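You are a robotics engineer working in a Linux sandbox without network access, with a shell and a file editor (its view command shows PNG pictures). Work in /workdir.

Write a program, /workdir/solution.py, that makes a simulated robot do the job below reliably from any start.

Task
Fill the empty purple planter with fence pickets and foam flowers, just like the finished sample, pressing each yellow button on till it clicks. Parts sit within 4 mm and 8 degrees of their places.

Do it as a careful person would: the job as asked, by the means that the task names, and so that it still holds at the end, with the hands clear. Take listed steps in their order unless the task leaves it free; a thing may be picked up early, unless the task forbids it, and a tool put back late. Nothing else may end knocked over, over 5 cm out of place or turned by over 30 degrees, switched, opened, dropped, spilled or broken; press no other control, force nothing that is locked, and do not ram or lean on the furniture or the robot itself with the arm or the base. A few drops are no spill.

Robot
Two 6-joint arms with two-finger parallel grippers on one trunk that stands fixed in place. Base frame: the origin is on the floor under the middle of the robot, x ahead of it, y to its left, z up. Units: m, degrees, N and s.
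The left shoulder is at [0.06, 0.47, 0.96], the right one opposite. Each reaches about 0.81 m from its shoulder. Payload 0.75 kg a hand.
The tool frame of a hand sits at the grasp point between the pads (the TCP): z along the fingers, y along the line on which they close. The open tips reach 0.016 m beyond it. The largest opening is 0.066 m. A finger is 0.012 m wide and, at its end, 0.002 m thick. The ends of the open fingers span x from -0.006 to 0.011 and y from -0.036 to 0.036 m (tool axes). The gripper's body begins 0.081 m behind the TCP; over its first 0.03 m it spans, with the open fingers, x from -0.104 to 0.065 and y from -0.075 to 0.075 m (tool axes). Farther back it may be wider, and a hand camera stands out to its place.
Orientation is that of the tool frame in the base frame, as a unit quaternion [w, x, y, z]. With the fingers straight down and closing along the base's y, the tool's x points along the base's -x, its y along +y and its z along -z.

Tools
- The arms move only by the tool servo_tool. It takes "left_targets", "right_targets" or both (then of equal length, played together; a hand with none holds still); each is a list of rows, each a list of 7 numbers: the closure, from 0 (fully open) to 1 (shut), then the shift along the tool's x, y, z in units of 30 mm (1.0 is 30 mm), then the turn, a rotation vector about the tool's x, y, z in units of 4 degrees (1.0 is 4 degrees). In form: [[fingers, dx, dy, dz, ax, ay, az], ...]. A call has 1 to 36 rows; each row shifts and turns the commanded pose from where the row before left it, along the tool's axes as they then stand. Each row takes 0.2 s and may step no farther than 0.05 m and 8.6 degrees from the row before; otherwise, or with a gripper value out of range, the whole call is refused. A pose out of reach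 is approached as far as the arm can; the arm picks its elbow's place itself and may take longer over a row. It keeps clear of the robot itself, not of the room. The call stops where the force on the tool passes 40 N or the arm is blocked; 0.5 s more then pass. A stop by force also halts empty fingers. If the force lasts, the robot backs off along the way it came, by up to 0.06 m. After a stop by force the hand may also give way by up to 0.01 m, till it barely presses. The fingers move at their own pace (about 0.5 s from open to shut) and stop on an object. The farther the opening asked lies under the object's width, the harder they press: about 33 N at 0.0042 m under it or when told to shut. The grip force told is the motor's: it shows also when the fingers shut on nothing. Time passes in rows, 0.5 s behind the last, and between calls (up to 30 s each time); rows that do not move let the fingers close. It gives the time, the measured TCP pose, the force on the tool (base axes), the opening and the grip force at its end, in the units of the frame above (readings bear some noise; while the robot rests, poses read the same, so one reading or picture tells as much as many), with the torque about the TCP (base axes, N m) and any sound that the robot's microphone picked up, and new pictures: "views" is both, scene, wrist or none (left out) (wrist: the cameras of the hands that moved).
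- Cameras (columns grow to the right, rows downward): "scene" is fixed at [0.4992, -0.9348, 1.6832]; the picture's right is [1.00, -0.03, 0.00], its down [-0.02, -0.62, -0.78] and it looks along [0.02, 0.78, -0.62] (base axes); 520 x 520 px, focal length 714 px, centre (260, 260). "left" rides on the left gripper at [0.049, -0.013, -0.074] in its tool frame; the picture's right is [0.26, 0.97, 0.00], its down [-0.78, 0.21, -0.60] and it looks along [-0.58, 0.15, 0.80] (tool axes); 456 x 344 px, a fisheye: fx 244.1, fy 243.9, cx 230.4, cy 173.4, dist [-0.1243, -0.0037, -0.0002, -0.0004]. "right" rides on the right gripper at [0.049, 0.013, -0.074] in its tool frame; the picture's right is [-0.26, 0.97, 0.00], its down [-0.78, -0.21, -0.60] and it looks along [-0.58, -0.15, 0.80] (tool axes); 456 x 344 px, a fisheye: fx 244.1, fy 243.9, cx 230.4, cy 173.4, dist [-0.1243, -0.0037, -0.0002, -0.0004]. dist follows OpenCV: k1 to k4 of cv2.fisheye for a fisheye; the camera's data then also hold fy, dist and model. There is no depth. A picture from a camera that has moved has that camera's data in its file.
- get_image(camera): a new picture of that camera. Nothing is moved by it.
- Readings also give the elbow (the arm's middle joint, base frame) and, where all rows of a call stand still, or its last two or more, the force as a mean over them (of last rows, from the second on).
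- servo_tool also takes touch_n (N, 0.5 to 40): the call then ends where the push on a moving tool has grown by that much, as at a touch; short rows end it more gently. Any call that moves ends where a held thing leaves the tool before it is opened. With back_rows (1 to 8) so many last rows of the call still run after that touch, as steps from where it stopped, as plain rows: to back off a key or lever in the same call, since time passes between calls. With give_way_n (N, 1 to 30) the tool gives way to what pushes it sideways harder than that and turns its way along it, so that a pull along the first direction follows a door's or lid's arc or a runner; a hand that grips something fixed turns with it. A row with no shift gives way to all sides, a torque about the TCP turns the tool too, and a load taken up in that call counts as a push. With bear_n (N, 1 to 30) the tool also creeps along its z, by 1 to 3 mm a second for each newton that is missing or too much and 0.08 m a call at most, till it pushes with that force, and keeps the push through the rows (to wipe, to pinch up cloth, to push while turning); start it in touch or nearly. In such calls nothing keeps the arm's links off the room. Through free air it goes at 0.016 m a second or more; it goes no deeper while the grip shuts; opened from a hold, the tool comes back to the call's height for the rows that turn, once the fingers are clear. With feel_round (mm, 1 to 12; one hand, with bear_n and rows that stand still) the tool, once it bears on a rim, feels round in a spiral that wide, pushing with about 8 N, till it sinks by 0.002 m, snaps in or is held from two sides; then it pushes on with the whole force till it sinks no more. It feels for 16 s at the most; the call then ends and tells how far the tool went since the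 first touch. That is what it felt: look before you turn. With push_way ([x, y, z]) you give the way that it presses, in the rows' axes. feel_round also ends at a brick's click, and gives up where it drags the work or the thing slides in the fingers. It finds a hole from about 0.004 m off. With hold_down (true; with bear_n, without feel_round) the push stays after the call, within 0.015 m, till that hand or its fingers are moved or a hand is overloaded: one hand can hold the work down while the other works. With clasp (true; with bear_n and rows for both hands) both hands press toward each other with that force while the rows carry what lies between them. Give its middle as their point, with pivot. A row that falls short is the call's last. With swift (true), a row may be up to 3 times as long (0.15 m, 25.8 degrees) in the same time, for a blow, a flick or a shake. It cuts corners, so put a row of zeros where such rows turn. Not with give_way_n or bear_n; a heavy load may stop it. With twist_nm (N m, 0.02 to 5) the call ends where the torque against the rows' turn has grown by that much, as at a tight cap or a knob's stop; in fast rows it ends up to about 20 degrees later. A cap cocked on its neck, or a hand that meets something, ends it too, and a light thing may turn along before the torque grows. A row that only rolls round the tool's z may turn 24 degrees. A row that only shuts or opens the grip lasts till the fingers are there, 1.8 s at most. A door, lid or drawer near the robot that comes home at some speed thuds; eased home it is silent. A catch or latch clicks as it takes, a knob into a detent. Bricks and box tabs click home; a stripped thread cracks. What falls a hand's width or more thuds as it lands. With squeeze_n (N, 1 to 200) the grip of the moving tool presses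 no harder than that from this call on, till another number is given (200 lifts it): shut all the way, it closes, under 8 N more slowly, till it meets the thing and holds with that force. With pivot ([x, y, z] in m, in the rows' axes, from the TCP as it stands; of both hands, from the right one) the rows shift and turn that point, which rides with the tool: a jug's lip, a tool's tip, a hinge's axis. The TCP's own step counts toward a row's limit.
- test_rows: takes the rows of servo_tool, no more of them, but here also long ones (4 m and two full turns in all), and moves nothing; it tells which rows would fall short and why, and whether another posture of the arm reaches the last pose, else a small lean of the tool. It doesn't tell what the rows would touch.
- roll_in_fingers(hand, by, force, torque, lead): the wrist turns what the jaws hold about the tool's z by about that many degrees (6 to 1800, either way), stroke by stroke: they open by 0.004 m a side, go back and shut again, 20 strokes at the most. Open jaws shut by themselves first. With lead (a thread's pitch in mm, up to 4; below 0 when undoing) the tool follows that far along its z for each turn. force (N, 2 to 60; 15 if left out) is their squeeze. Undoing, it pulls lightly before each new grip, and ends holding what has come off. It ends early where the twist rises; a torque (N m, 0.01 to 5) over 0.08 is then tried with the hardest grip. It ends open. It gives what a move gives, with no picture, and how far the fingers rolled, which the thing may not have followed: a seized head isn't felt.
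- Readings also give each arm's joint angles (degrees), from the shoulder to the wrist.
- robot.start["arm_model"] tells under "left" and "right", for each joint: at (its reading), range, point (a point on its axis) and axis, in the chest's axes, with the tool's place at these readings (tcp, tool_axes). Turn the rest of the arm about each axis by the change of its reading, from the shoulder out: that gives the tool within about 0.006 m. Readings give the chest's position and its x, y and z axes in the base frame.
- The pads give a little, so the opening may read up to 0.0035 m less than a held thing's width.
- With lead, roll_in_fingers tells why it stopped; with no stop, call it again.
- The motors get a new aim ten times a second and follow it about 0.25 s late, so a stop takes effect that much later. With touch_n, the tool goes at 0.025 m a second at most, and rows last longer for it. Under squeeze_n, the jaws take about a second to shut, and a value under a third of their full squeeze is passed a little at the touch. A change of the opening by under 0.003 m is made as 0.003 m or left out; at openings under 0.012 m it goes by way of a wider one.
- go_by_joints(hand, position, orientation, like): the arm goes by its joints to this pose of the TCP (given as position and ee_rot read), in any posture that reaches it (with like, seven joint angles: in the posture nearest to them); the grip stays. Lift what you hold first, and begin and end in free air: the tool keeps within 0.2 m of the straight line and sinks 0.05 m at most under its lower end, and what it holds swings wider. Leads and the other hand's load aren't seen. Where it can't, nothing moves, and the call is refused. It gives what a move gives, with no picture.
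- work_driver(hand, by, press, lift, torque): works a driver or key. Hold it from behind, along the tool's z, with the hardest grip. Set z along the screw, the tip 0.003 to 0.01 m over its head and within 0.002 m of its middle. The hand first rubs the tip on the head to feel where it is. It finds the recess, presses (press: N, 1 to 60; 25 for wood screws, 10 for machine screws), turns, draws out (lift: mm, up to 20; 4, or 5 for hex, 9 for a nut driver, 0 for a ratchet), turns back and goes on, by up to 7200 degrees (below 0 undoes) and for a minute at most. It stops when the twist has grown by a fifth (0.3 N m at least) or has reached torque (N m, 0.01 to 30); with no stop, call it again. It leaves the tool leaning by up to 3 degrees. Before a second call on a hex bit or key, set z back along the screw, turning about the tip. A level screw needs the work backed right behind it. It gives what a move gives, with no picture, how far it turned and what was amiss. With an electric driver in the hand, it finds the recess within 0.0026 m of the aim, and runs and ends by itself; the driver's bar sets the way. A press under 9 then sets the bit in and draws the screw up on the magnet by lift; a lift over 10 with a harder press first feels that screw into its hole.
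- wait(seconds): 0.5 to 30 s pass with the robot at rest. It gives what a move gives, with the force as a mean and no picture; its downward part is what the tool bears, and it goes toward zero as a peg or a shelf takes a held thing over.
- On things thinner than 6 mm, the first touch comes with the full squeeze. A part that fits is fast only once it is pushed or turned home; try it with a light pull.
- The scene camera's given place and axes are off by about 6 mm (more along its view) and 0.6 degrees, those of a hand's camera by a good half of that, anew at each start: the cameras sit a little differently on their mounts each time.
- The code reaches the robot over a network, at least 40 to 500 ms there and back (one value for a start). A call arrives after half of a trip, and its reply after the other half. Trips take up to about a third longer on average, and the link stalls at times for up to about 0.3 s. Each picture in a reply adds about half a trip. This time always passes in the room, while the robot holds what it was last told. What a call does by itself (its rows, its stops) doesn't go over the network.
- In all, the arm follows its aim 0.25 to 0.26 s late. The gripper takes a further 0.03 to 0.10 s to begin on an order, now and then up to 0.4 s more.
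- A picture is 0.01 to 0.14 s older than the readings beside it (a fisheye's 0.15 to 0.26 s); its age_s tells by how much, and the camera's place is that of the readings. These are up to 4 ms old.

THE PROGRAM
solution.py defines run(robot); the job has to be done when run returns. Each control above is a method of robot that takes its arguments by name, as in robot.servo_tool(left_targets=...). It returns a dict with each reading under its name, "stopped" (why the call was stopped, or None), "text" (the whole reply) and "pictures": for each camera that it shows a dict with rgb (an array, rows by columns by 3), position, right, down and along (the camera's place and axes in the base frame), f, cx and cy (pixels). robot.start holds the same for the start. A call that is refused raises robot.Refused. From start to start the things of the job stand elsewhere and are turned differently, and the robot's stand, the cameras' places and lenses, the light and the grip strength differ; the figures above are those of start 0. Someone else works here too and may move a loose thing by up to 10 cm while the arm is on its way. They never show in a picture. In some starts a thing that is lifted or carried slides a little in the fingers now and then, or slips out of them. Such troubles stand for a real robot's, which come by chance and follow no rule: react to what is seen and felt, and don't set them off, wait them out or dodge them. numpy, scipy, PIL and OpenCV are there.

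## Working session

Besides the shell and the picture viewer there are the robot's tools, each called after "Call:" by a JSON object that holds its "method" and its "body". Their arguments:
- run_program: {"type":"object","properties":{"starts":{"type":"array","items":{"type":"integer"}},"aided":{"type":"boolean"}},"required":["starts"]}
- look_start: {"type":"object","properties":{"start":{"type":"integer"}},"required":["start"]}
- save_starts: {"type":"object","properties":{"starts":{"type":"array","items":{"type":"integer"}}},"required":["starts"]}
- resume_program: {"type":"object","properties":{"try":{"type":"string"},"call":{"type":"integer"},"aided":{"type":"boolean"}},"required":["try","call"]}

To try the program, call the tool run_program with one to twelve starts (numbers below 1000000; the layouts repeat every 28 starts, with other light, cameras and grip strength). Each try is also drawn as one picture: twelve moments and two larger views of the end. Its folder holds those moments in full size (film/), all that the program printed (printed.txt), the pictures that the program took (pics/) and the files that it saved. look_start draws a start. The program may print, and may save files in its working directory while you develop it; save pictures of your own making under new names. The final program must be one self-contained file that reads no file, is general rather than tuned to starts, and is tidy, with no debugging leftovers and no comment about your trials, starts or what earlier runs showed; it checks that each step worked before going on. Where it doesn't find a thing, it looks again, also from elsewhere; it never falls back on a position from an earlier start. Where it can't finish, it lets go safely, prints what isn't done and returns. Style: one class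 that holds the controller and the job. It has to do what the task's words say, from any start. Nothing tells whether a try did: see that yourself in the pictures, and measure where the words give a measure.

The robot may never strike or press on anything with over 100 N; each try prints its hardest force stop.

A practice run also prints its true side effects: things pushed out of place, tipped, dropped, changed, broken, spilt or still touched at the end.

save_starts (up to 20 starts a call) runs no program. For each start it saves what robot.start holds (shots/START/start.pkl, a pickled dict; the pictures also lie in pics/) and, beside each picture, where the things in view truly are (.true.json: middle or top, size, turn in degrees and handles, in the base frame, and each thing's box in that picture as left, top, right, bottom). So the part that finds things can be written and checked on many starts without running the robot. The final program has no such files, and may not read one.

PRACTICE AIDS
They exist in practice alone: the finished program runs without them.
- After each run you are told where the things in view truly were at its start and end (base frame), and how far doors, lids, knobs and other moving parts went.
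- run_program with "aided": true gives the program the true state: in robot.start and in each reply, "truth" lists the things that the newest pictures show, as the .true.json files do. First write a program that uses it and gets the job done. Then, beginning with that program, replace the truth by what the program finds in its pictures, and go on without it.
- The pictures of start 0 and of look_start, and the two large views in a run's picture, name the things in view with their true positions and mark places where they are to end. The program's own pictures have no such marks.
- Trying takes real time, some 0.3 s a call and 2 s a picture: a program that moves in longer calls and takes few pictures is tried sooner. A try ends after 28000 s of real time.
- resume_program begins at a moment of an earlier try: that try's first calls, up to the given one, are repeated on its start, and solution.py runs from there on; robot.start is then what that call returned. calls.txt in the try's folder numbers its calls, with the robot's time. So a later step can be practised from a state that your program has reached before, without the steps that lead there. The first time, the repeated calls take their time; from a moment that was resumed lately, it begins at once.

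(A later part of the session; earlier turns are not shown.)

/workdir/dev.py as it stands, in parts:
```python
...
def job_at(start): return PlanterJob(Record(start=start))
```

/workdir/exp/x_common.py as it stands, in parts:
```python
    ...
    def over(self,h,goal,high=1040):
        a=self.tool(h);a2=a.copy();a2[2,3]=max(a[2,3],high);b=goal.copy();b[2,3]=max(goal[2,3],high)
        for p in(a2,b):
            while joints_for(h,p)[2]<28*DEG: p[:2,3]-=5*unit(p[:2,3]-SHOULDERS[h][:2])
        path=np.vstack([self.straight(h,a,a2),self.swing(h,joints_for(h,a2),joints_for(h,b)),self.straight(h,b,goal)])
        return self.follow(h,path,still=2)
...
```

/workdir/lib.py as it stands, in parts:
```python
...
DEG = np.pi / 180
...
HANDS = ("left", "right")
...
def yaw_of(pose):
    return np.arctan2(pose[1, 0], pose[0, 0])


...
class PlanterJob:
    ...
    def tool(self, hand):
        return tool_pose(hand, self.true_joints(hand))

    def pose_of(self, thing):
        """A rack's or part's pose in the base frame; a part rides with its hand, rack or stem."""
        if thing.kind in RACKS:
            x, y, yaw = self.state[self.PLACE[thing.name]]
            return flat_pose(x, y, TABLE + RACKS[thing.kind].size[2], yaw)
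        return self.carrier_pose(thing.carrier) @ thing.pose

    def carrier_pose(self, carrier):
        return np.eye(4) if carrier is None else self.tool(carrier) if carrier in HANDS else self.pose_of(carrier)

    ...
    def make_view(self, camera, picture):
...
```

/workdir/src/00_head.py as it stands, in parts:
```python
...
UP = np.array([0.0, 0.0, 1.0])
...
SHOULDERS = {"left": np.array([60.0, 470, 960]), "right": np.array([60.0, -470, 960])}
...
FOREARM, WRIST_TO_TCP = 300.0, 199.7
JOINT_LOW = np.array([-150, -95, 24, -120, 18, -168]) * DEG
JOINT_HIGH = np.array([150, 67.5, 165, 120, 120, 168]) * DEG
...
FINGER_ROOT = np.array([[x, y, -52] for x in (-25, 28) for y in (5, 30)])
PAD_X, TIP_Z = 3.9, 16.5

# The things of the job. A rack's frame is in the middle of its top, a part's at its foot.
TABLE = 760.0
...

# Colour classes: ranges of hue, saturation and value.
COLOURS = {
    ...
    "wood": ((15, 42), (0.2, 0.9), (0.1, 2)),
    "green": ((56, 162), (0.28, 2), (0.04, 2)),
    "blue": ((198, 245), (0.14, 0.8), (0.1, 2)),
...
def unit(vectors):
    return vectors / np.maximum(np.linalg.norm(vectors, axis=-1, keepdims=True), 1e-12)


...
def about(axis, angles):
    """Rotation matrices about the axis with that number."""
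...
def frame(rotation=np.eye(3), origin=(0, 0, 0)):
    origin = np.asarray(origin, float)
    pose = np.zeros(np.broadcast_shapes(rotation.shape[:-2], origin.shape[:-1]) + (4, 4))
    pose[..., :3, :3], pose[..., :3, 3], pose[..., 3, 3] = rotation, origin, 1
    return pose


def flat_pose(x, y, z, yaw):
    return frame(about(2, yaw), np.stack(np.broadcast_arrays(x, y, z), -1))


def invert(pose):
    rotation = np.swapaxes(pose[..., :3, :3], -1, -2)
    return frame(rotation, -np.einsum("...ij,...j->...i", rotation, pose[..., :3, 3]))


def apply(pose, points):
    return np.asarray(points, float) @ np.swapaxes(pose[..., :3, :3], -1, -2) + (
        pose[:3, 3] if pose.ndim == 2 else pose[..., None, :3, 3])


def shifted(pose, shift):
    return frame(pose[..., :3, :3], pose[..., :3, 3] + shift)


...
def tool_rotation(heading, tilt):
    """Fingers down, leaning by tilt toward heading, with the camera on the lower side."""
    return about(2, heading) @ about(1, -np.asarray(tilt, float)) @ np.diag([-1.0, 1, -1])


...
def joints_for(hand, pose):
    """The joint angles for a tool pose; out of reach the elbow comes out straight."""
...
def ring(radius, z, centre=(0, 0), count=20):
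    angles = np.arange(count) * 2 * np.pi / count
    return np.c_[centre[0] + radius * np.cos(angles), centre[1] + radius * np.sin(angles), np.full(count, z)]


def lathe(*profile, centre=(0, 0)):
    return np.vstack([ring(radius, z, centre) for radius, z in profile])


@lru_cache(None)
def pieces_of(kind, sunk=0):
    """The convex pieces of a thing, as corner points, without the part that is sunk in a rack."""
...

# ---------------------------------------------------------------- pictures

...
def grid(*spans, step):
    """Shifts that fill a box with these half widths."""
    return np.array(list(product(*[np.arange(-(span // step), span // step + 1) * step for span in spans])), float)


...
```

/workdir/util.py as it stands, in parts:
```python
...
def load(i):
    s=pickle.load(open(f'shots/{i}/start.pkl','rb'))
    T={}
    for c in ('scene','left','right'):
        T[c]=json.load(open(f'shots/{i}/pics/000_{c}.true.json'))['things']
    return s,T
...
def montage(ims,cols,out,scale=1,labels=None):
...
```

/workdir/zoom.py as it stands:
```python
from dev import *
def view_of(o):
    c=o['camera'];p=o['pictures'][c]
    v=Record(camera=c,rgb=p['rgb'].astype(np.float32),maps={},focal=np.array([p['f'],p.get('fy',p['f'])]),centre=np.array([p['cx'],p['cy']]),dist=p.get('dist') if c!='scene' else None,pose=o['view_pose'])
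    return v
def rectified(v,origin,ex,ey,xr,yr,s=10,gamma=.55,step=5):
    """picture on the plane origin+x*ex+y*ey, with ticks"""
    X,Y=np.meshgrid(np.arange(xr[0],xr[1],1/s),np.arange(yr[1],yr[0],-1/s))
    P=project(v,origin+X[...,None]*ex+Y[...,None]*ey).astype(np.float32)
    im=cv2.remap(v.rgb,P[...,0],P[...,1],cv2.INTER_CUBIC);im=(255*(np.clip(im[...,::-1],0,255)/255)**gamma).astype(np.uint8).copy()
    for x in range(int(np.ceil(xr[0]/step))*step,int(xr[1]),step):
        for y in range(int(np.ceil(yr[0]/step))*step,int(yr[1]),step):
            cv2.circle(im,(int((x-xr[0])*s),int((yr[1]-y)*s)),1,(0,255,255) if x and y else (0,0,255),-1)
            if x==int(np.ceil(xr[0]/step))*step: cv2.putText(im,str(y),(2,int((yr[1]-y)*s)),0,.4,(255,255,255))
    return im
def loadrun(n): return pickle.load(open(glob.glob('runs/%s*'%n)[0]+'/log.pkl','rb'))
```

View /workdir/v/a.png

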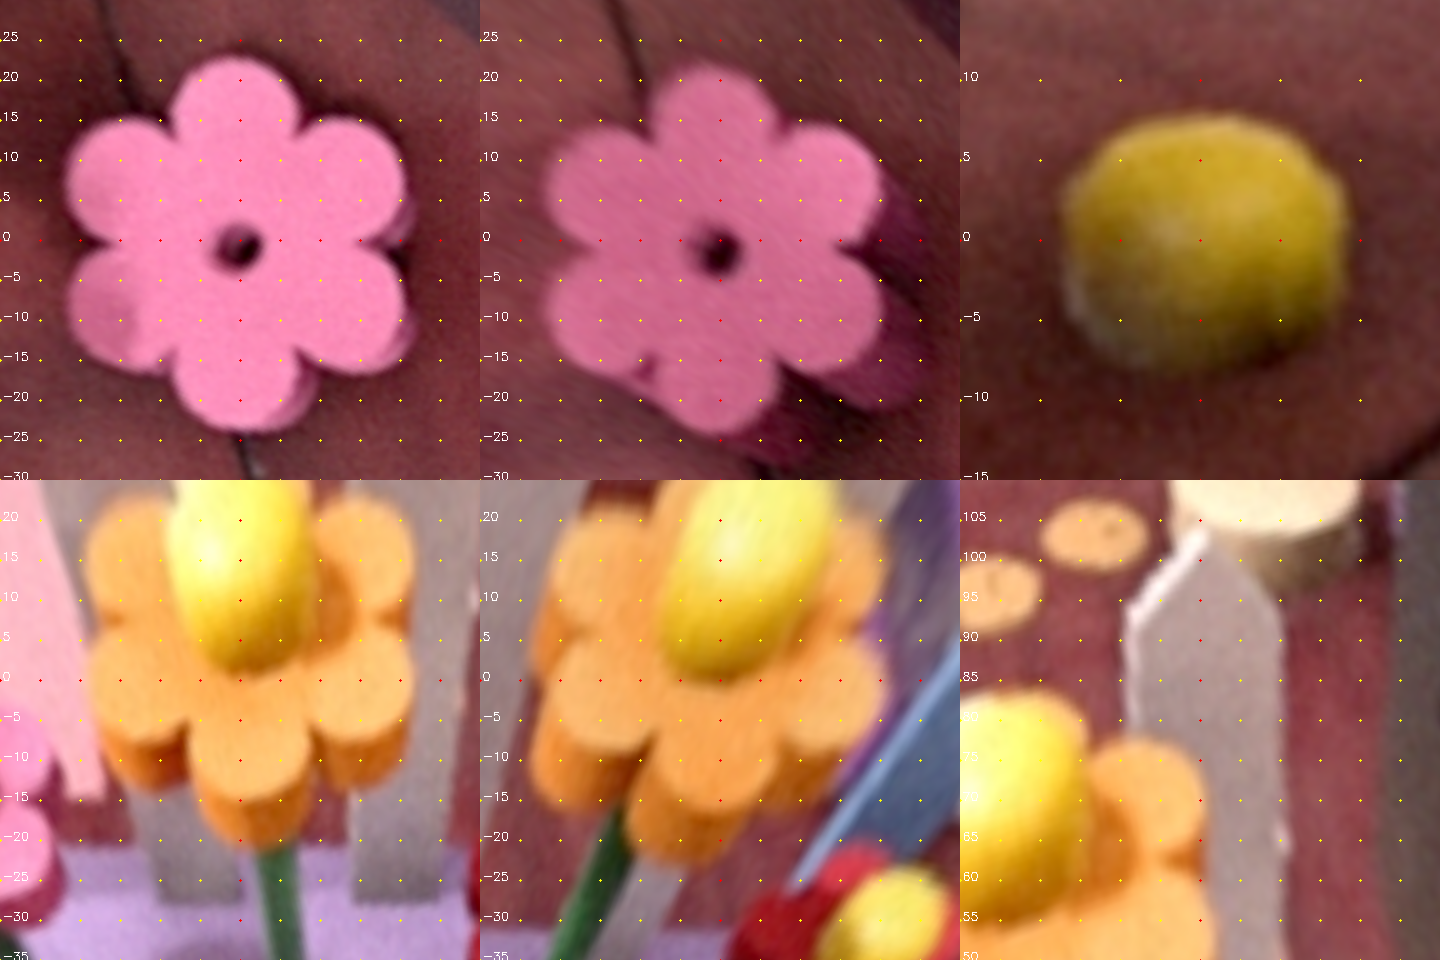

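```bash
cd /workdir; python3 - <<'E'
from zoom import *
ims=[];names={}
for i in range(28):
    s,T=util.load(i);j=job_at(s);v=j.make_view('scene',s['pictures']['scene'])
    for c in T:
      th=T[c] if isinstance(T[c],list) else T[c]['things']
      for t in th:
        if 'foot_top_z' in t: names.setdefault(t['name'],[]).append(t['centre'][:2]+[t['foot_top_z'][1]])
    print(i,*[np.round(j.tool(h)[:3,3]).astype(int) for h in HANDS],np.round([yaw_of(j.tool(h))/DEG for h in HANDS]),end=' | ' if i%2==0 else '\n')
    im=rectified(v,np.array([0,0,760.]),np.array([1.,0,0]),np.array([0,1.,0]),(180,780),(-380,520),s=.42,gamma=.9,step=100)
    ims.append(im)
for k,a in names.items(): a=np.array(a);print(k,len(a),a.min(0),a.max(0))
util.montage(ims[:21],7,'v/a.png',labels=[str(i) for i in range(21)])
E
```

```text
0 [ 262  124 1075] [ 421 -762  977] [180. 180.] | 1 [338 106 983] [ 332 -125 1034] [ 180. -180.]
2 [ 365  204 1048] [ 337 -108  982] [ 180. -180.] | 3 [ 269  109 1086] [ 326 -139 1009] [ 180. -180.]
4 [ 343  239 1028] [ 341  -95 1039] [180. 180.] | 5 [335 114 982] [ 269 -108 1064] [ 180. -180.]
6 [ 347  233 1048] [ 346  -73 1021] [ 180. -180.] | 7 [ 327  137 1047] [ 317 -158 1076] [ 180. -180.]
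8 [ 274   96 1063] [ 313 -166 1060] [ 180. -180.] | 9 [ 300  187 1107] [ 332 -124  984] [ 180. -180.]
10 [ 321  150 1030] [ 384 -166  984] [ 180. -180.] | 11 [386 161 983] [ 279  -82 1066] [-180. -180.]
12 [ 342  242 1061] [ 335 -114  983] [ 180. -180.] | 13 [ 334  119 1042] [ 266 -117 1086] [ 180. -180.]
14 [ 374  187 1015] [ 345  -78 1030] [ 180. -180.] | 15 [ 270  107 1081] [ 324 -719  994] [180. 180.]
16 [ 319  154 1021] [ 383 -166  982] [ 180. -180.] | 17 [333 120 983] [ 371 -194 1029] [ 180. -180.]
18 [ 298  191 1088] [ 336 -111  983] [ 180. -180.] | 19 [ 349   62 1031] [ 353 -277 1075] [ 180. -180.]
20 [ 274   95 1057] [ 326 -138 1023] [ 180. -180.] | 21 [ 384  238 1024] [ 339 -103  981] [ 180. -180.]
22 [ 272  101 1057] [ 321 -150 1058] [ 180. -180.] | 23 [ 304  184 1104] [ 335 -114 1015] [-180. -180.]
24 [ 393  210 1024] [ 335 -115  983] [ 180. -180.] | 25 [ 313  168 1061] [ 328 -132 1005] [180. 180.]
26 [389 154 982] [ 318 -156 1030] [ 180. -180.] | 27 [ 331  125 1044] [ 321 -150 1052] [ 180. -180.]
doll planter 84 [ 0.33 -0.03  0.8 ] [0.52 0.18 0.8 ]
short fence picket 168 [ 0.35 -0.27  0.87] [ 0.53 -0.01  0.87]
tall fence picket 168 [ 0.33 -0.31  0.89] [0.53 0.03 0.89]
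medium flower stem 84 [ 0.33 -0.24  0.86] [ 0.49 -0.04  0.86]
foam blossom 252 [ 0.24 -0.15  0.77] [0.47 0.34 0.77]
tall flower stem 84 [ 0.3  -0.3   0.88] [ 0.49 -0.09  0.88]
short flower stem 84 [ 0.35 -0.19  0.84] [0.49 0.01 0.84]
flower button 252 [ 0.26 -0.28  0.77] [0.63 0.28 0.77]
stick holder 69 [ 0.36 -0.24  0.78] [ 0.51 -0.04  0.78]
sample planter 45 [0.34 0.27 0.9 ] [0.47 0.44 0.9 ]
glue dish 6 [0.57 0.1  0.78] [0.57 0.1  0.78]
hot glue gun 3 [0.6  0.03 0.79] [0.6  0.03 0.79]
```

View /workdir/v/a.png

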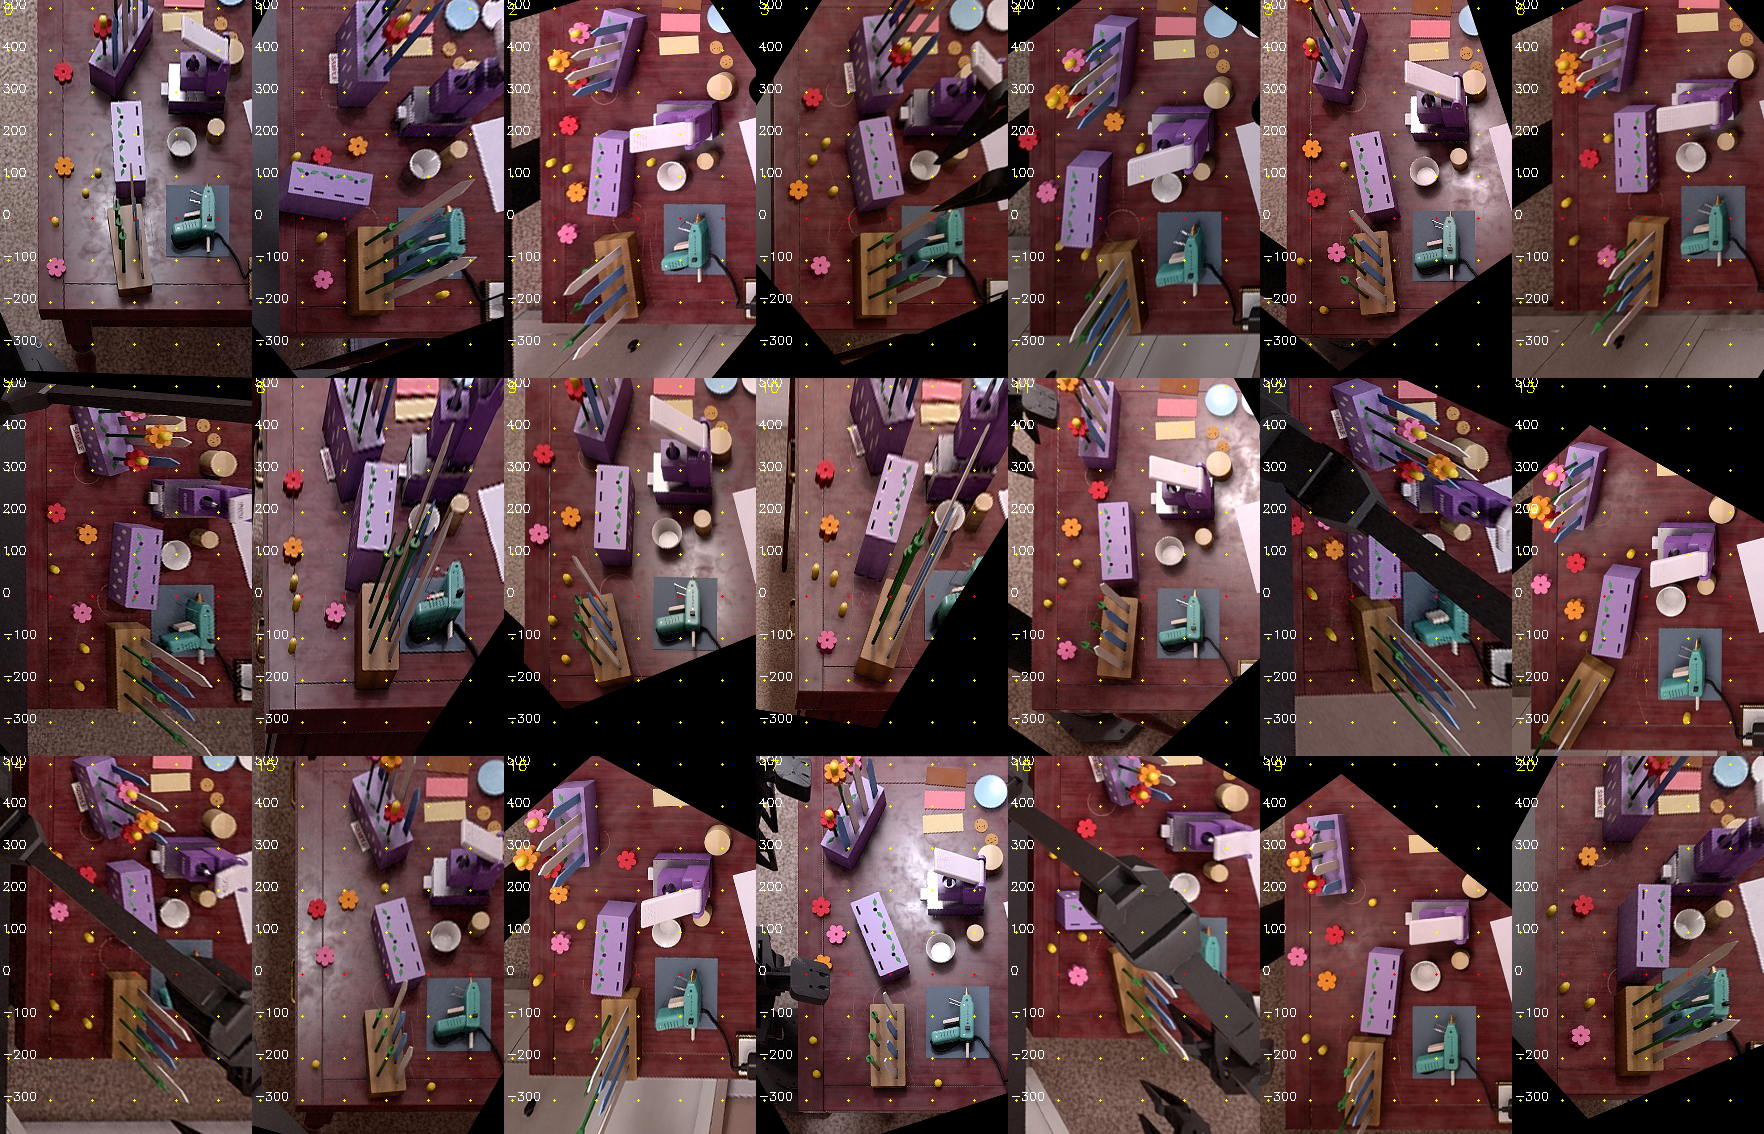

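```bash
cd /workdir; python3 - <<'E'
from zoom import *
L=loadrun('013');s,_=util.load(4);j=job_at(s);V=[j.make_view('scene',s['pictures']['scene'])]+[view_of(L[n]) for n in(1,19)]
rows=[np.hstack([rectified(v,np.array([0,0,z]),np.array([1.,0,0]),np.array([0,1.,0]),(480,780),(100,350),s=1.3,gamma=.8,step=50) for z in(760.,860.,890.,920.)]) for v in V]
cv2.imwrite('v/a.png',np.vstack(rows))
E
```

```text
(no output)
```

View /workdir/v/a.png

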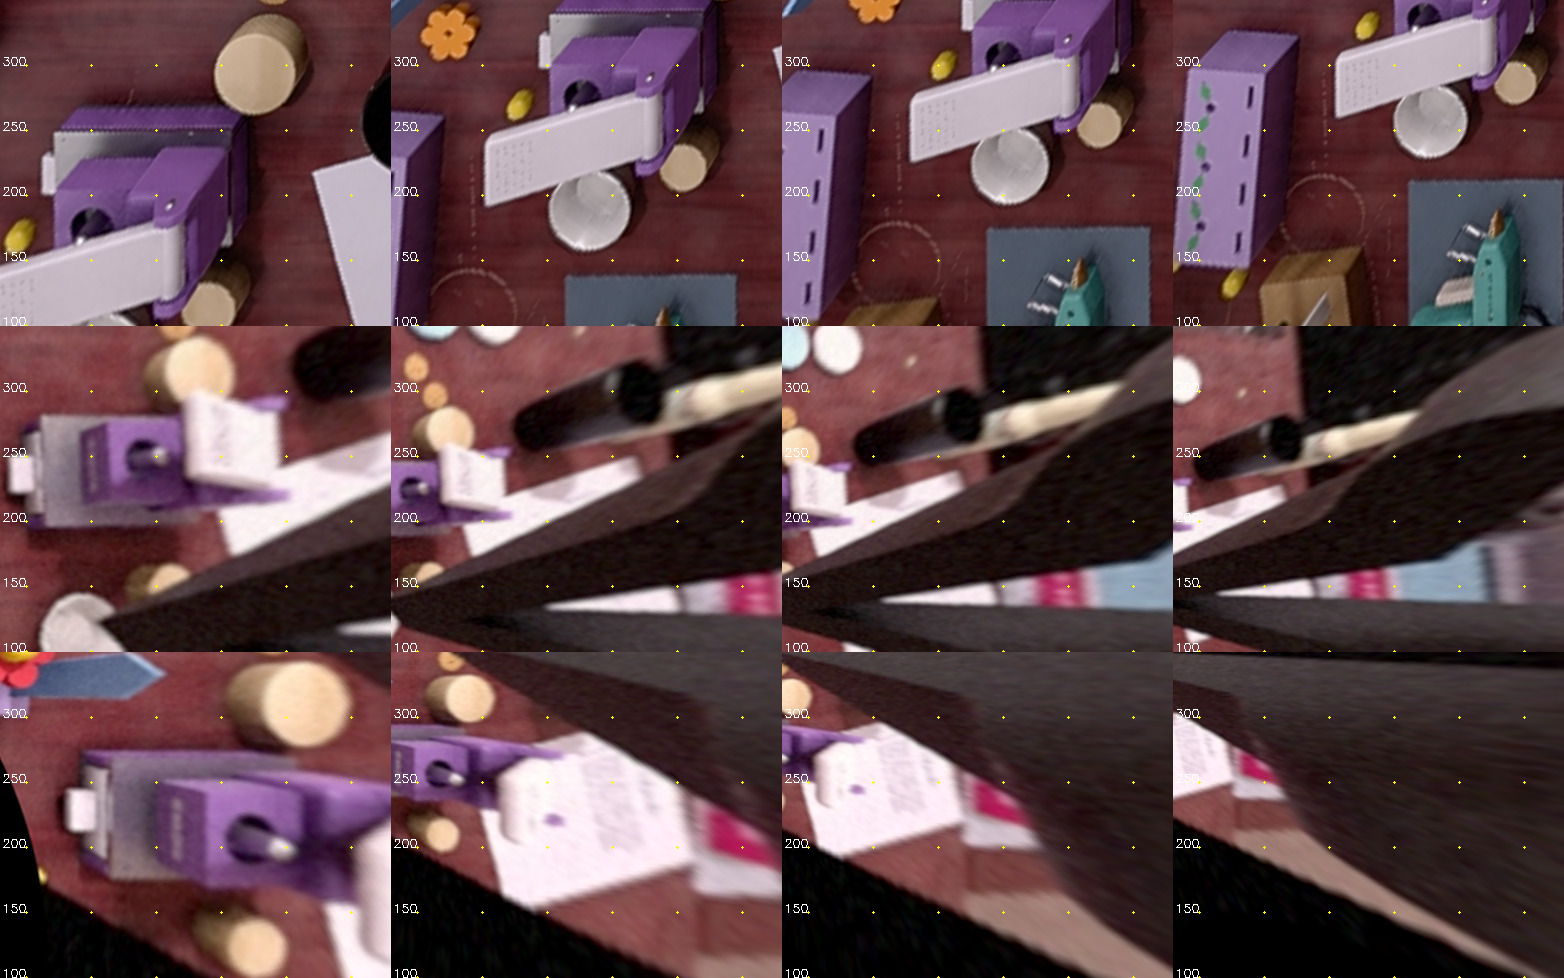

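```bash
cd /workdir
python3 - <<'E'
s=open('src/00_head.py').read()
a=s.index('# The things of the job.');b=s.index('# Colour classes')
s=s[:a]+'''# The hand's bulky parts as boxes in the tool frame: the rail, two cameras and the wrist.
HAND_BOXES = np.array([[(-22, -75, -98), (22, 75, -70)], [(40, -23, -95), (66, 23, -66)],
                       [(-104, -25, -135), (-50, 25, -81)], [(-35, -35, -235), (35, 35, -98)]], float)
HAND_CORNERS = np.array([corner for box in HAND_BOXES for corner in product(*box.T)])

# The things of the job. A rack's frame is in the middle of its top, a part's at its foot.
TABLE = 760.0
SAFE_HEIGHT = TABLE + 152
RACKS = {
    "planter": Record(size=(180, 70, 36), colour="lavender", hole_y=-12, slot_y=24, hole_depth=24, slot_depth=24),
    "holder": Record(size=(190, 80, 22), colour="wood", hole_y=-22, slot_y=20, hole_depth=19, slot_depth=16),
}
HOLE_X, SLOT_X = (-55, 0, 55), (-67.5, -22.5, 22.5, 67.5)
LEAF = np.array([(6.1, -14.0), (10.4, -19.5), (13, -21.4), (24.9, -20.8), (17.8, -13.7), (15, -12.3)])
PICKETS = {"short picket": (100, "blue"), "tall picket": (125, "white")}
STEMS = {"short stem": (73, "green"), "medium stem": (95, "green"), "tall stem": (120, "green")}
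BLOSSOMS = {"red blossom": (8, "red"), "orange blossom": (8, "orange"), "pink blossom": (8, "pink")}
STICKS = {**PICKETS, **STEMS}
PARTS = {**STICKS, **BLOSSOMS, "button": (12, "yellow")}
PIN = 15

'''+s[b:]
s=s.replace('"green": ((56, 162), (0.28, 2), (0.04, 2)),','"green": ((52, 162), (0.16, 2), (0.04, 2)),')
a=s.index('@lru_cache(None)\ndef pieces_of');b=s.index('# ---------------------------------------------------------------- pictures')
s=s[:a]+'''def petal_centres():
    return ring(15, 0, count=6)[:, [1, 0]]


@lru_cache(None)
def pieces_of(kind, sunk=0):
    """The convex pieces of a thing, as corner points, without the part that is sunk in a rack."""
    if kind in RACKS:
        length, width, height = RACKS[kind].size
        return [np.array([(a * (length / 2 - x), b * (width / 2 - y), z) for a, b in product((-1, 1), repeat=2)
                          for x, y in ((0, 3), (0.9, 0.9), (3, 0)) for z in (0, -height)])]
    top = PARTS[kind][0]
    if kind in PICKETS:
        outline = [(-10, sunk), (10, sunk), (10, top - 11), (0, top), (-10, top - 11)]
        return [np.array([(x, y, z) for x, z in outline for y in (-2, 2)], float)]
    if kind in STEMS:
        collar = top - PIN
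        return [lathe((4, sunk), (4, collar - 6.5)), lathe((4, collar - 6.5), (8, collar - 1), (8, collar)),
                lathe((2, collar), (2, top - 3), (0.8, top))]
    if kind in BLOSSOMS:
        return [lathe((8, 0), (8, top), centre=centre) for centre in petal_centres()] + [lathe((13, 0), (13, top))]
    return [lathe((7, 0), (8.5, 1.5), (8.5, 7.5), (7.3, 10), (5, 11.6), (2, top))]


@lru_cache(None)
def markings_of(kind):
    """Outlines on a thing's top; they have its colour to their right when seen from above."""
    if kind in BLOSSOMS:
        arcs = [centre + 8 * np.c_[np.cos(angles), np.sin(angles)] for centre in petal_centres()
                for angles in [np.arctan2(*centre[::-1]) + np.linspace(96, -96, 11) * DEG]]
        return [ring(2.9, PARTS[kind][0]), np.c_[np.vstack(arcs), np.full(66, PARTS[kind][0])]]
    if kind not in RACKS:
        return []
    leaf, rack = np.c_[LEAF, np.zeros(len(LEAF))], RACKS[kind]
    slot = np.array([(-10.6, -2.6, 0), (10.6, -2.6, 0), (10.6, 2.6, 0), (-10.6, 2.6, 0)])
    leaves = [side + (x, 0, 0) for x in HOLE_X for side in (leaf, leaf[::-1] * (-1, 1, 1))]
    return ([ring(4.6, 0, (x, rack.hole_y)) for x in HOLE_X] + [slot + (x, rack.slot_y, 0) for x in SLOT_X]
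            + (leaves if kind == "planter" else []))


def spins_of(kind):
    """The turns about its own axis after which a part looks the same."""
    count = 2 if kind in PICKETS else 6 if kind in BLOSSOMS else 24
    return frame(about(2, np.arange(count) * 2 * np.pi / count))


def lying_pose(kind, x, y, yaw):
    """The pose of a part on the table; a stick lies with its middle there and its top toward yaw."""
    if kind not in STICKS:
        return flat_pose(x, y, TABLE, yaw)
    length = PARTS[kind][0]
    rise, height = (4 / (length - PIN), 4) if kind in STEMS else (0, 2)
    rotation = about(2, yaw + np.pi / 2) @ about(0, np.pi / 2 - rise)
    return frame(rotation, np.array([x, y, TABLE + height]) - rotation[:, 2] * (length / 2, length / 2, 0))


def is_upright(pose):
    return pose[2, 2] > 0.9


# ---------------------------------------------------------------- grasps and room for the hand

def grasp(heading, tilt, pad, height, width, cost):
    """A grasp in a part's frame that puts a point of the pads on the part's axis, at that height."""
    rotation = tool_rotation(heading * DEG, tilt * DEG)
    pad = np.array([pad[0], 0.0, pad[1]])
    return Record(pose=frame(rotation, height * UP - rotation @ pad), pad=pad, width=width,
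                  opening=max(width + 13, 24 * (width == 8)), cost=cost + 1.2 * (tilt / 35) ** 2)


def tip_grasp(heading, tilt, lowest, width, cost=0.0):
    """A grasp with the very ends of the fingers, which reach down to that height."""
    sine, cosine = np.sin(tilt * DEG), np.cos(tilt * DEG)
    return grasp(heading, tilt, (PAD_X + 2 * sine, 12), lowest + 5.3 * cosine + (5.6 - 2 * sine) * sine, width, cost)


@lru_cache(None)
def grasps_of(kind):
    top, tilts = PARTS[kind][0], (0, 10, 18, 25, 31, 36, 42)
    if kind in BLOSSOMS:
        return [tip_grasp(90, tilt, 1.2, 42) for tilt in tilts]
    if kind not in STICKS:
        return [tip_grasp(0, tilt, 2.0, 17) for tilt in tilts]
    if kind in PICKETS:
        heading, width, height = 90, 20, 58
        usual = [grasp(0, tilt, (PAD_X, 9), top - 22, 4, 0.3) for tilt in tilts]
        usual += [grasp(90, tilt, (PAD_X, 9), top - 25, 20, 0.0) for tilt in tilts]
    else:
        heading, width, height = 0, 8, min(58, top - PIN - 33)
        usual = [tip_grasp(0, tilt, top - PIN + 1.5, 4) for tilt in tilts]
    low = [grasp(heading, tilt, (1, 14.5), height, width, 2.0) for tilt in (56, 64)]
    if height < 35:
        low = [tip_grasp(0, tilt, top - PIN + 1.5, 4, 2.0) for tilt in (56, 64)]
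    return usual + low + [grasp(heading, 90, (PAD_X, 15), top / 2 - 6, width, 0.0)]


def bulk_of(kind, pose):
    """Balls (x, y, z, radius) that fill a part and whatever it overhangs."""
    top = PARTS[kind][0]
    if kind in PICKETS:
        balls = [(x, 0, z, 3) for x in (-7, 0, 7) for z in np.arange(top - 3 - abs(x), 0, -12)]
    elif kind in STEMS:
        balls = [(0, 0, top - 2, 3)] + [(0, 0, z, 8) for z in np.arange(top - PIN - 4, 0, -11)]
    elif kind in BLOSSOMS:
        balls = [(x, y, z, 8) for x, y in petal_centres() for z in np.arange(2, TABLE - pose[2, 3], -14)]
    else:
        balls = [(0, 0, 4, 9)]
    balls = np.array(balls, float)
    return np.c_[apply(pose, balls[:, :3]), balls[:, 3]]


def gaps_to_hand(points, opening):
    """About how far points in the tool frame are from the hand."""
    x, y, z = np.moveaxis(points.astype(np.float32), -1, 0)
    back = np.maximum(17.5 - z, 0)
    excess = [abs(x - 3.6 + 0.045 * back) - np.minimum(5.3 + 0.295 * back, 27),
              abs(y) - opening / 2 - np.minimum(1.2 + 0.45 * back, 28), abs(z + 26) - 43.5]
    squares = sum(np.maximum(side, 0) ** 2 for side in excess)
    for low, high in HAND_BOXES:
        excess = [np.maximum(abs(value - middle) - half, 0) for value, middle, half
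                  in zip((x, y, z), (low + high) / 2, (high - low) / 2)]
        squares = np.minimum(squares, sum(side ** 2 for side in excess))
    return np.sqrt(squares)


def hand_points(opening):
    """Points on the lower side of the hand, in the tool frame."""
    fingers = [(x, side * (opening / 2 + 1.2 + 0.45 * back), 17.3 - back) for back in (0, 8, 17, 27, 38)
               for x in (9 + 0.25 * back, -1.5 - 0.34 * back) for side in (-1, 1)]
    return np.vstack([fingers, HAND_CORNERS, [(x, y, -70) for x in (-22, 22) for y in (-38, 38)]])


def gaps_to_rack(points, kind, pose):
    local = apply(invert(pose), points)
    excess = np.concatenate([abs(local[..., :2]) - np.array(RACKS[kind].size[:2]) / 2, local[..., 2:]], -1)
    return np.linalg.norm(np.maximum(excess, 0), axis=-1)


def crowding(gaps):
    return np.where(gaps < 1.5, np.inf, 6 * (np.maximum(12 - gaps, 0) / 10) ** 2)


def posture_cost(joints):
    """How awkward a posture is: a stretched elbow reads forces badly, a straight wrist turns over."""
    angles = np.moveaxis(joints / DEG, -1, 0)
    cost = (3 * (np.maximum(50 - angles[2], 0) / 20) ** 2 + 1.5 * (np.maximum(38 - angles[4], 0) / 15) ** 2
            + 0.5 * (angles[3] / 90) ** 2 + 0.6 * (angles[5] / 150) ** 4)
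    return np.where(np.all((joints > JOINT_LOW) & (joints < JOINT_HIGH), -1), cost, np.inf)


def within_reach(hand, pose, pivot):
    """The tool pose, leant toward the shoulder about a point as far as it takes to reach it."""
    axis = unit(np.cross(pivot - SHOULDERS[hand], UP))
    turns = spin(np.arange(0, 60, 0.5)[:, None] * DEG * axis)
    poses = frame(turns, pivot - turns @ pivot) @ pose
    return poses[np.argmax(joints_for(hand, poses)[:, 2] > JOINT_LOW[2])]


'''+s[b:]
s=s.replace("JOINT_LOW = np.array([-150, -95, 24,","JOINT_LOW = np.array([-150, -95, 29,")
s=s.replace("PAD_X, TIP_Z = 3.9, 16.5\n","PAD_X, TIP_Z = 3.9, 16.5\n")
open('src/00_head.py','w').write(s)
E
cat > src/40_plan.py <<'E'

    # ------------------------------------------------------------ planning

    @staticmethod
    def station(rack, x):
        """The spot that a stick takes in a rack's hole or slot."""
        shape = RACKS[rack.kind]
        y, depth = (shape.hole_y, shape.hole_depth) if x in HOLE_X else (shape.slot_y, shape.slot_depth)
        return Record(carrier=rack, x=x, pose=frame(origin=(x, y, -depth)), sunk=depth)

    def goal(self, kind, x, stem=None, yaw=0.0, below=None):
        """The spot that a part takes in the finished planter, on top of the goal below it."""
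        spot = self.station(self.racks["planter"], x)
        spot.kind, spot.below, spot.part = kind, below, None
        if stem:
            height = PARTS[stem][0] - PIN + (PARTS[below.kind][0] if kind == "button" else 0)
            spot.pose, spot.sunk = spot.pose @ flat_pose(0, 0, height, yaw), 0
        return spot

    def spot_pose(self, spot):
        return self.carrier_pose(spot.carrier) @ spot.pose

    def relay_spots(self, kind):
        """Where a part could be set down for the other hand or for another grasp."""
        row = SLOT_X if kind in PICKETS else HOLE_X if kind in STEMS else ()
        spots = [self.station(self.racks[name], x) for name in ("holder", "planter") for x in row]
        yaws = np.arange(8) * np.pi / 4 if kind in STICKS else [0]
        for x, y in self.free_patches(PARTS[kind][0] / 2 + 10 if kind in STICKS else 38):
            spots += [Record(carrier=None, x=None, pose=lying_pose(kind, x, y, yaw), sunk=0) for yaw in yaws]
        return spots

    def free_patches(self, radius):
        """Points on the table, among the things of the job, with nothing known within that radius."""
        points = grid(200, 400, 0, step=10) + (400, 50, TABLE)
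        margins = np.array([cv2.pointPolygonTest(self.area, point, True) for point in points[:, :2].tolist()]) + 25
        for rack in self.racks.values():
            margins = np.minimum(margins, gaps_to_rack(points, rack.kind, self.pose_of(rack)))
        for part in self.parts:
            if part.carrier is None and part.pose is not None:
                balls = bulk_of(part.kind, part.pose)
                margins = np.minimum(margins, np.min(np.linalg.norm(points[:, None] - balls[:, :3], axis=2) - balls[:, 3], 1))
        patches = []
        for index in np.argsort(abs(points[:, 1]) + 0.5 * abs(points[:, 0] - 320) - np.minimum(margins, radius + 30)):
            if margins[index] > radius and all(np.linalg.norm(points[index, :2] - other) > 60 for other in patches):
                patches.append(points[index, :2])
        return patches[:5]

    def obstacles(self):
        """All parts where they are and all goals as if filled; each is a list of balls."""
        things = [part for part in self.parts if part.pose is not None and part.carrier not in HANDS]
        things += [goal for goal in self.goals if goal.part is None]
        return Record(things=things, balls=[bulk_of(thing.kind, self.spot_pose(thing)) for thing in things])

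    def rate_spot(self, kind, spot, obstacles, grasps, placing):
        """What each hand, grasp and spin of the part cost at a spot, and their gaps to the obstacles."""
        pose = self.spot_pose(spot)
        tools = pose @ spins_of(kind)[None] @ np.array([option.pose for option in grasps])[:, None]
        lift = (spot.sunk or PIN) + 8
        cost = np.array([np.maximum(posture_cost(joints_for(hand, tools)),
                                    posture_cost(joints_for(hand, shifted(tools, lift * UP)))) for hand in HANDS])
        if placing and spot.sunk:  # the hand's camera has to see the stick's foot
            feet = np.array([invert(option.pose)[:3, 3] for option in grasps])
            cost[:, feet[:, 0] - 49 > 0.06 * (feet[:, 2] + 74)] = np.inf
        which = np.nonzero(np.isfinite(cost).any(0))
        tools, openings = tools[which], np.array([option.opening for option in grasps])[which[0]]
        points = np.array([apply(tool, hand_points(opening)) for tool, opening in zip(tools, openings)])
        points = points.reshape(len(tools), len(hand_points(0)), 3)
        fixed = np.where(points[:, :4, 2].min(1) < TABLE - 2.5, 0, points[:, 8:, 2].min(1) - TABLE)
        for rack in self.racks.values():
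            fixed = np.minimum(fixed, gaps_to_rack(points, rack.kind, self.pose_of(rack)).min(1))
        # The far side of the desk is cluttered and the robot's own frame is on the near side.
        ahead = np.where(points[..., 2] < SAFE_HEIGHT, points[..., 0], pose[0, 3])
        beyond = np.maximum(ahead.max(1) - max(490, pose[0, 3] + 25), 0) + np.maximum(215 - ahead.min(1), 0)
        cost[:, which[0], which[1]] += 2 * (beyond / 25) ** 2
        gaps = np.full((len(tools), len(obstacles.things)), np.inf)
        for column, (thing, balls) in enumerate(zip(obstacles.things, obstacles.balls)):
            same_flower = spot.x is not None and thing.carrier is spot.carrier and thing.x == spot.x
            near = np.linalg.norm(balls[:, :2] - pose[:2, 3], axis=1).min() < 260
            if near and len(tools) and thing is not spot and not same_flower:
                distances = gaps_to_hand(apply(invert(tools), balls[:, :3]), openings[:, None])
                gaps[:, column] = np.min(distances - balls[:, 3], 1)
        return Record(cost=cost + np.array([option.cost for option in grasps])[:, None], which=which, gaps=gaps, fixed=fixed)

    @staticmethod
    def spot_costs(rating, present):
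        """The costs by hand, grasp and spin while those obstacles are present."""
        cost = rating.cost.copy()
        gaps = np.minimum(rating.gaps[:, present].min(1, initial=np.inf), rating.fixed)
        cost[:, rating.which[0], rating.which[1]] += crowding(gaps)
        return cost

    def route(self, part, goal, present, search):
        """The cheapest way to a goal, by way of relay spots if need be: its cost and its first move."""
        def costs(spot, placing):
            key = (id(spot), part.kind, placing and bool(spot.sunk))
            if key not in search.ratings:
                search.ratings[key] = self.rate_spot(part.kind, spot, search.obstacles, grasps_of(part.kind), placing)
            return self.spot_costs(search.ratings[key], present)

        def taken(spot):
            return spot.x is not None and any(thing.carrier is spot.carrier and thing.x == spot.x and thing.kind in STICKS
                                              for thing, here in zip(search.obstacles.things, present) if here)

        if part.kind in STICKS and taken(goal):
            return np.inf, None
        spots = [part, goal]
        for extra in ("stations", "table"):
            picks = np.array([costs(spot, False) for spot in spots])
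            picks[0] += part.misses
            places = np.array([costs(spot, True) for spot in spots[1:]])
            moves = picks.min(3)[:, None] + places.min(3)[None]
            risks = [10 if spot.sunk or part.kind not in STICKS else 22 for spot in spots[1:]]
            legs = moves.min((2, 3)) + risks
            onward = np.r_[0, np.full(len(spots) - 2, np.inf)]
            for _ in range(3):
                onward = np.minimum(onward, (legs[1:] + onward).min(1))
            first = np.argmin(legs[0] + onward)
            total = legs[0, first] + onward[first]
            if total < 24 + 26 * (len(spots) > 2) or len(spots) > 2 and extra == "table":
                break
            if part.kind not in search.relays:
                search.relays[part.kind] = self.relay_spots(part.kind)
            spots = spots[:2] + [spot for spot in search.relays[part.kind] if not taken(spot)]
        side, option = np.unravel_index(np.argmin(moves[0, first]), moves.shape[2:])
        turn = np.argmin(picks[0, side, option])
        return total, Record(part=part, goal=goal, spot=spots[1 + first], hand=HANDS[side], grasp=grasps_of(part.kind)[option],
                             spin=spins_of(part.kind)[turn], choice=(side, option, turn), cost=total)

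    def plan(self):
        """Orders the open goals so that the hands have room, pickets first if possible; a list of moves."""
        obstacles = self.obstacles()
        search = Record(obstacles=obstacles, ratings={}, relays={})
        column = {id(thing): index for index, thing in enumerate(obstacles.things)}
        spare = [part for part in self.spare_parts() if id(part) in column]
        goals = [goal for goal in self.goals if goal.part is None and goal.tries < 6]
        beam = [(0.0, np.array([not hasattr(thing, "below") for thing in obstacles.things]), [])]
        while True:
            longer = {}
            for cost, present, moves in beam:
                ready = [goal for goal in goals if not present[column[id(goal)]]
                         and (goal.below is None or goal.below.part or present[column[id(goal.below)]])]
                fence_open = any(goal.kind in PICKETS for goal in ready)
                for goal, part in product(ready, spare):
                    if part.kind != goal.kind or not present[column[id(part)]]:
                        continue
                    after = present.copy()
                    after[column[id(part)]] = False
                    step, move = self.route(part, goal, after, search)
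                    after[column[id(goal)]] = True
                    total = cost + step + 4 * (fence_open and goal.kind not in PICKETS)
                    if total < longer.get(after.tobytes(), (np.inf,))[0]:
                        longer[after.tobytes()] = (total, after, moves + [move])
            if not longer:
                return min(beam, key=lambda entry: entry[0])[2]
            # Keep the cheapest way to each set of filled goals.
            filled = [column[id(goal)] for goal in goals]
            best = {entry[1][filled].tobytes(): entry for entry in sorted(longer.values(), key=lambda entry: -entry[0])}
            beam = list(best.values())

    def spare_parts(self):
        return [part for part in self.parts if not part.sample and not any(goal.part is part for goal in self.goals)]
E
cat > t3.py <<'E'
from dev import *
def truth_job(i):
    s,T=util.load(i);j=job_at(s);th=T['scene'] if isinstance(T['scene'],list) else T['scene']['things']
    D={}
    for c in T:
        for t in (T[c] if isinstance(T[c],list) else T[c]['things']): D[(t['name'],tuple(t['centre']))]=t
    th=list(D.values());by=lambda n:[t for t in th if t['name']==n]
    med=by('medium flower stem')[0]
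    for name,key in(('planter','doll planter'),('holder','stick holder'),('sample','sample planter')):
        if by(key): t=by(key)[0];st=t['centre'][0]*1e3,t['centre'][1]*1e3,t['yaw']*DEG
        elif name=='holder': a=med['yaw']*DEG;st=(*(np.array(med['centre'][:2])*1e3+about(2,a)[:2,1]*22),a)
        else: st=(420,400,-90*DEG)
        j.racks[name]=Record(name=name,kind='holder' if name=='holder' else 'planter');j.state[j.PLACE[name]]=st
    H=j.racks['holder'];j.parts=[]
    def add(kind,spot,sample=False): j.parts.append(Record(kind=kind,carrier=spot.carrier,pose=spot.pose,sunk=spot.sunk,x=spot.x,sample=sample,misses=0))
    for x,k in zip(SLOT_X,('tall','short','short','tall')): add(k+' picket',j.station(H,x));j.parts[-1].pose=j.parts[-1].pose@frame(about(0,4*DEG))
    for x,k in zip(HOLE_X,('short','medium','tall')): add(k+' stem',j.station(H,x))
    for t,k in zip(by('foam blossom'),('pink','orange','red')): add(k+' blossom',Record(carrier=None,x=None,sunk=0,pose=flat_pose(t['centre'][0]*1e3,t['centre'][1]*1e3,TABLE,t['yaw']*DEG)))
    for t in by('flower button'): add('button',Record(carrier=None,x=None,sunk=0,pose=flat_pose(t['centre'][0]*1e3,t['centre'][1]*1e3,TABLE,0)))
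    G=[j.goal(k+' picket',x) for x,k in zip(SLOT_X,('short','tall','tall','short'))]
    for x,k,c in zip(HOLE_X,('medium','tall','short'),('pink','orange','red')):
        G.append(j.goal(k+' stem',x));G.append(j.goal(c+' blossom',x,k+' stem',0,G[-1]));G.append(j.goal('button',x,k+' stem',0,G[-1]))
    for g in G: g.tries=0;add(g.kind,Record(carrier=j.racks['sample'],x=g.x,sunk=g.sunk,pose=g.pose),True)
    j.goals=G
    j.area=cv2.convexHull(np.float32([j.pose_of(p)[:2,3] for p in j.parts]))
    return j
def short(m):
    g=m.grasp;t=np.arccos(-g.pose[2,2])/DEG
    return '%s%s%s:%s%d/%d%s=%.0f'%(m.part.kind[0],m.part.kind.split()[-1][:2],'%+d'%m.goal.x,m.hand[0].upper(),t+.5,g.width,'' if m.spot is m.goal else '>'+(m.spot.carrier.name[0]+'%+d'%m.spot.x if m.spot.carrier else 'T'),m.cost)
if __name__=='__main__':
  for i in map(int,sys.argv[1:]):
    j=truth_job(i);t=time.time();M=j.plan();print(i,len(M),'%.1fs'%(time.time()-t),' '.join(map(short,M)))
E
python3 t3.py 0 1 4
```

```text
0 13 3.2s tpi-22:L31/4=13 spi+67:L42/4>p-67=38 tpi+22:R25/20>h-67=29 spi-67:R10/20>h-22=45 mst-55:L36/4=14 sst+55:L25/4=11 pbl-55:L25/42=11 rbl+55:L10/42=10 tst+0:L56/8=22 bbu-55:L0/17=10 bbu+55:L10/17=10 obl+0:L0/42=10 bbu+0:L18/17=12
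1 13 1.3s spi-67:R10/4=11 tpi-22:R10/20=10 spi+67:R0/20=10 tpi+22:R0/4=11 sst+55:R0/4=11 rbl+55:L10/42=10 bbu+55:L0/17=10 mst-55:R18/4=11 pbl-55:L31/42=12 tst+0:R10/4=10 bbu-55:R18/17=12 obl+0:L0/42=11 bbu+0:R36/17=13
4 13 1.8s tpi-22:L31/4=14 spi-67:L42/4=20 tpi+22:R25/4=12 spi+67:R10/4=11 mst-55:R36/4=13 pbl-55:L0/42=10 bbu-55:L0/17=10 sst+55:R10/4=10 rbl+55:L36/42=14 tst+0:R25/4=11 bbu+55:R10/17=10 obl+0:L0/42=12 bbu+0:L18/17=16
```

```bash
cd /workdir; python3 - <<'E'
from t3 import *
for i in range(28):
    j=truth_job(i);t=time.time();M=j.plan();P=j.state[j.PLACE['planter']]
    print(i,len(M),'%.0fs'%(time.time()-t),'(%d,%d,%d)'%(P[0],P[1],P[2]/DEG),''.join(m.part.kind.split()[-1][:2][-1 if 'b'==m.part.kind.split()[-1][0] else 0] for m in M),' '.join(short(m) for m in M if m.cost>15.5))
E
```

```text
0 13 3s (496,136,-87) ppppssllsuulu spi+67:L42/4>p-67=38 tpi+22:R25/20>h-67=29 spi-67:R10/20>h-22=45 tst+0:L56/8=22
1 13 1s (332,41,171) ppppsluslsulu 
2 13 2s (429,113,-96) ppppslusluslu spi-67:R25/4>p+67=23 tpi+22:R31/4>p+67=24 tst+0:R56/8=22 bbu+0:L25/17=32
3 13 2s (452,106,-80) ssppppslluluu mst-55:L56/8=21 tst+0:R56/8=21 tpi-22:R56/20>p+67=33 spi-67:R42/20>p+67=27 tpi+22:R0/20>h+67=43 spi+67:R42/20=17 rbl+55:L42/42=17
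4 13 2s (386,80,-95) ppppsluslsulu spi-67:L42/4=20 bbu+0:L18/17=16
5 13 2s (455,91,-79) ppppsluslsluu spi-67:L42/4=23 spi+67:R10/4>h-67=24 tpi+22:R10/20>h-67=26 mst-55:L36/4=16 tst+0:R56/8=21
6 13 3s (495,176,91) slspsplppuulu tst+0:L56/8=22 tpi+22:L56/20=22 spi-67:R36/20>h-67=30 tpi-22:R31/4>h-67=35 spi+67:R36/20>h-67=33
7 13 2s (476,83,-96) ppppssllsuluu tpi-22:R31/4>p+67=25 spi-67:R25/4>p+67=32 tpi+22:R31/4>p+67=26 mst-55:R56/8=23 tst+0:R56/8=22
8 13 2s (453,90,-96) ppppssllsuluu tpi-22:R31/4>p+67=24 spi-67:R25/4>p+67=26 tpi+22:R31/4>p+67=25 mst-55:L56/8=21 tst+0:R56/8=22
9 13 2s (451,140,88) pspppsllsuulu tpi+22:R0/20>h-67=23 tst+0:R0/4>h-55=22
10 13 2s (473,145,74) slsppppsluluu tst+0:L56/8=21 tpi+22:R31/4>p-67=24 spi+67:R31/4>p-67=26
11 13 2s (449,119,-86) sppppsllusulu spi+67:R42/20=18 spi-67:R18/4>h-67=30 tpi-22:R18/20>h-67=26 tst+0:R56/8=22
12 13 2s (437,104,-90) ppppslslusulu spi-67:L42/4=24 tpi-22:R10/20>h-67=23 tst+0:R56/8=22
13 13 2s (445,-17,-99) ppppslusluslu spi-67:R10/4>p+22=24 bbu+0:L25/17=16
14 13 2s (517,178,-82) slpspppsluulu tpi-22:L56/20=21 tst+0:R18/4>h-55=32 spi+67:R25/20>h-67=49 tpi+22:R31/20>h-67=45 spi-67:R25/20>h-67=37 mst-55:L56/8=22
15 13 3s (510,32,-74) pspppluslsluu tpi+22:R31/20>p+67=34 spi-67:R0/4>h-67=44 tpi-22:R0/20>h-67=31 spi+67:R0/20>h-67=27
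16 13 2s (449,68,-95) ppppssllusulu spi-67:R18/4>p+67=24 tpi-22:R25/4>p+67=23
17 13 3s (481,77,112) slssppplpuluu tst+0:R56/8=21 tpi+22:R56/20=21 spi+67:R56/20=22
18 13 1s (374,153,-178) ppppslusluslu spi+67:L31/4=17 tpi-22:R18/20>h-22=24 tst+0:L56/8=22
19 13 2s (471,-27,-96) ppppsslulsluu spi-67:R18/4>p+22=28
20 13 2s (467,81,88) spppplssluulu spi+67:R18/4>p-67=23 tpi+22:L56/20=22 tst+0:R25/4>p-55=22 pbl-55:R36/42=19
21 13 2s (433,89,-87) ppppsluslsulu tpi-22:R31/20>p+67=24 tpi+22:R31/4>p+67=24 spi-67:R25/4>p+67=25 tst+0:R56/8=21
22 13 2s (457,86,-73) ppppsluslsluu spi-67:L42/4=22 spi+67:R0/4>h-22=24 tpi+22:R10/20>h-67=26 tst+0:R56/8=21 bbu+55:R25/17=21
23 13 2s (467,147,-78) ppppsslulsluu spi-67:L36/4=19 tpi+22:R0/20>h-67=22
24 13 2s (478,124,-94) ppsppslluuslu spi-67:R10/4>h-67=26 tpi-22:R18/20>h-67=32 spi+67:R10/4>h-67=29 tst+0:L56/8=22
25 13 1s (480,113,-88) ppppssllsluuu spi+67:R0/4>h-67=23 tpi+22:R10/20>h-67=22 tst+0:L56/8=21
26 13 2s (482,4,-91) spppplsulsulu tpi-22:R56/20=22 spi-67:R25/4>p+22=33
27 13 2s (420,49,-94) ppppsluslsulu spi-67:R10/4>p+67=22 bbu+0:L36/17=34
```

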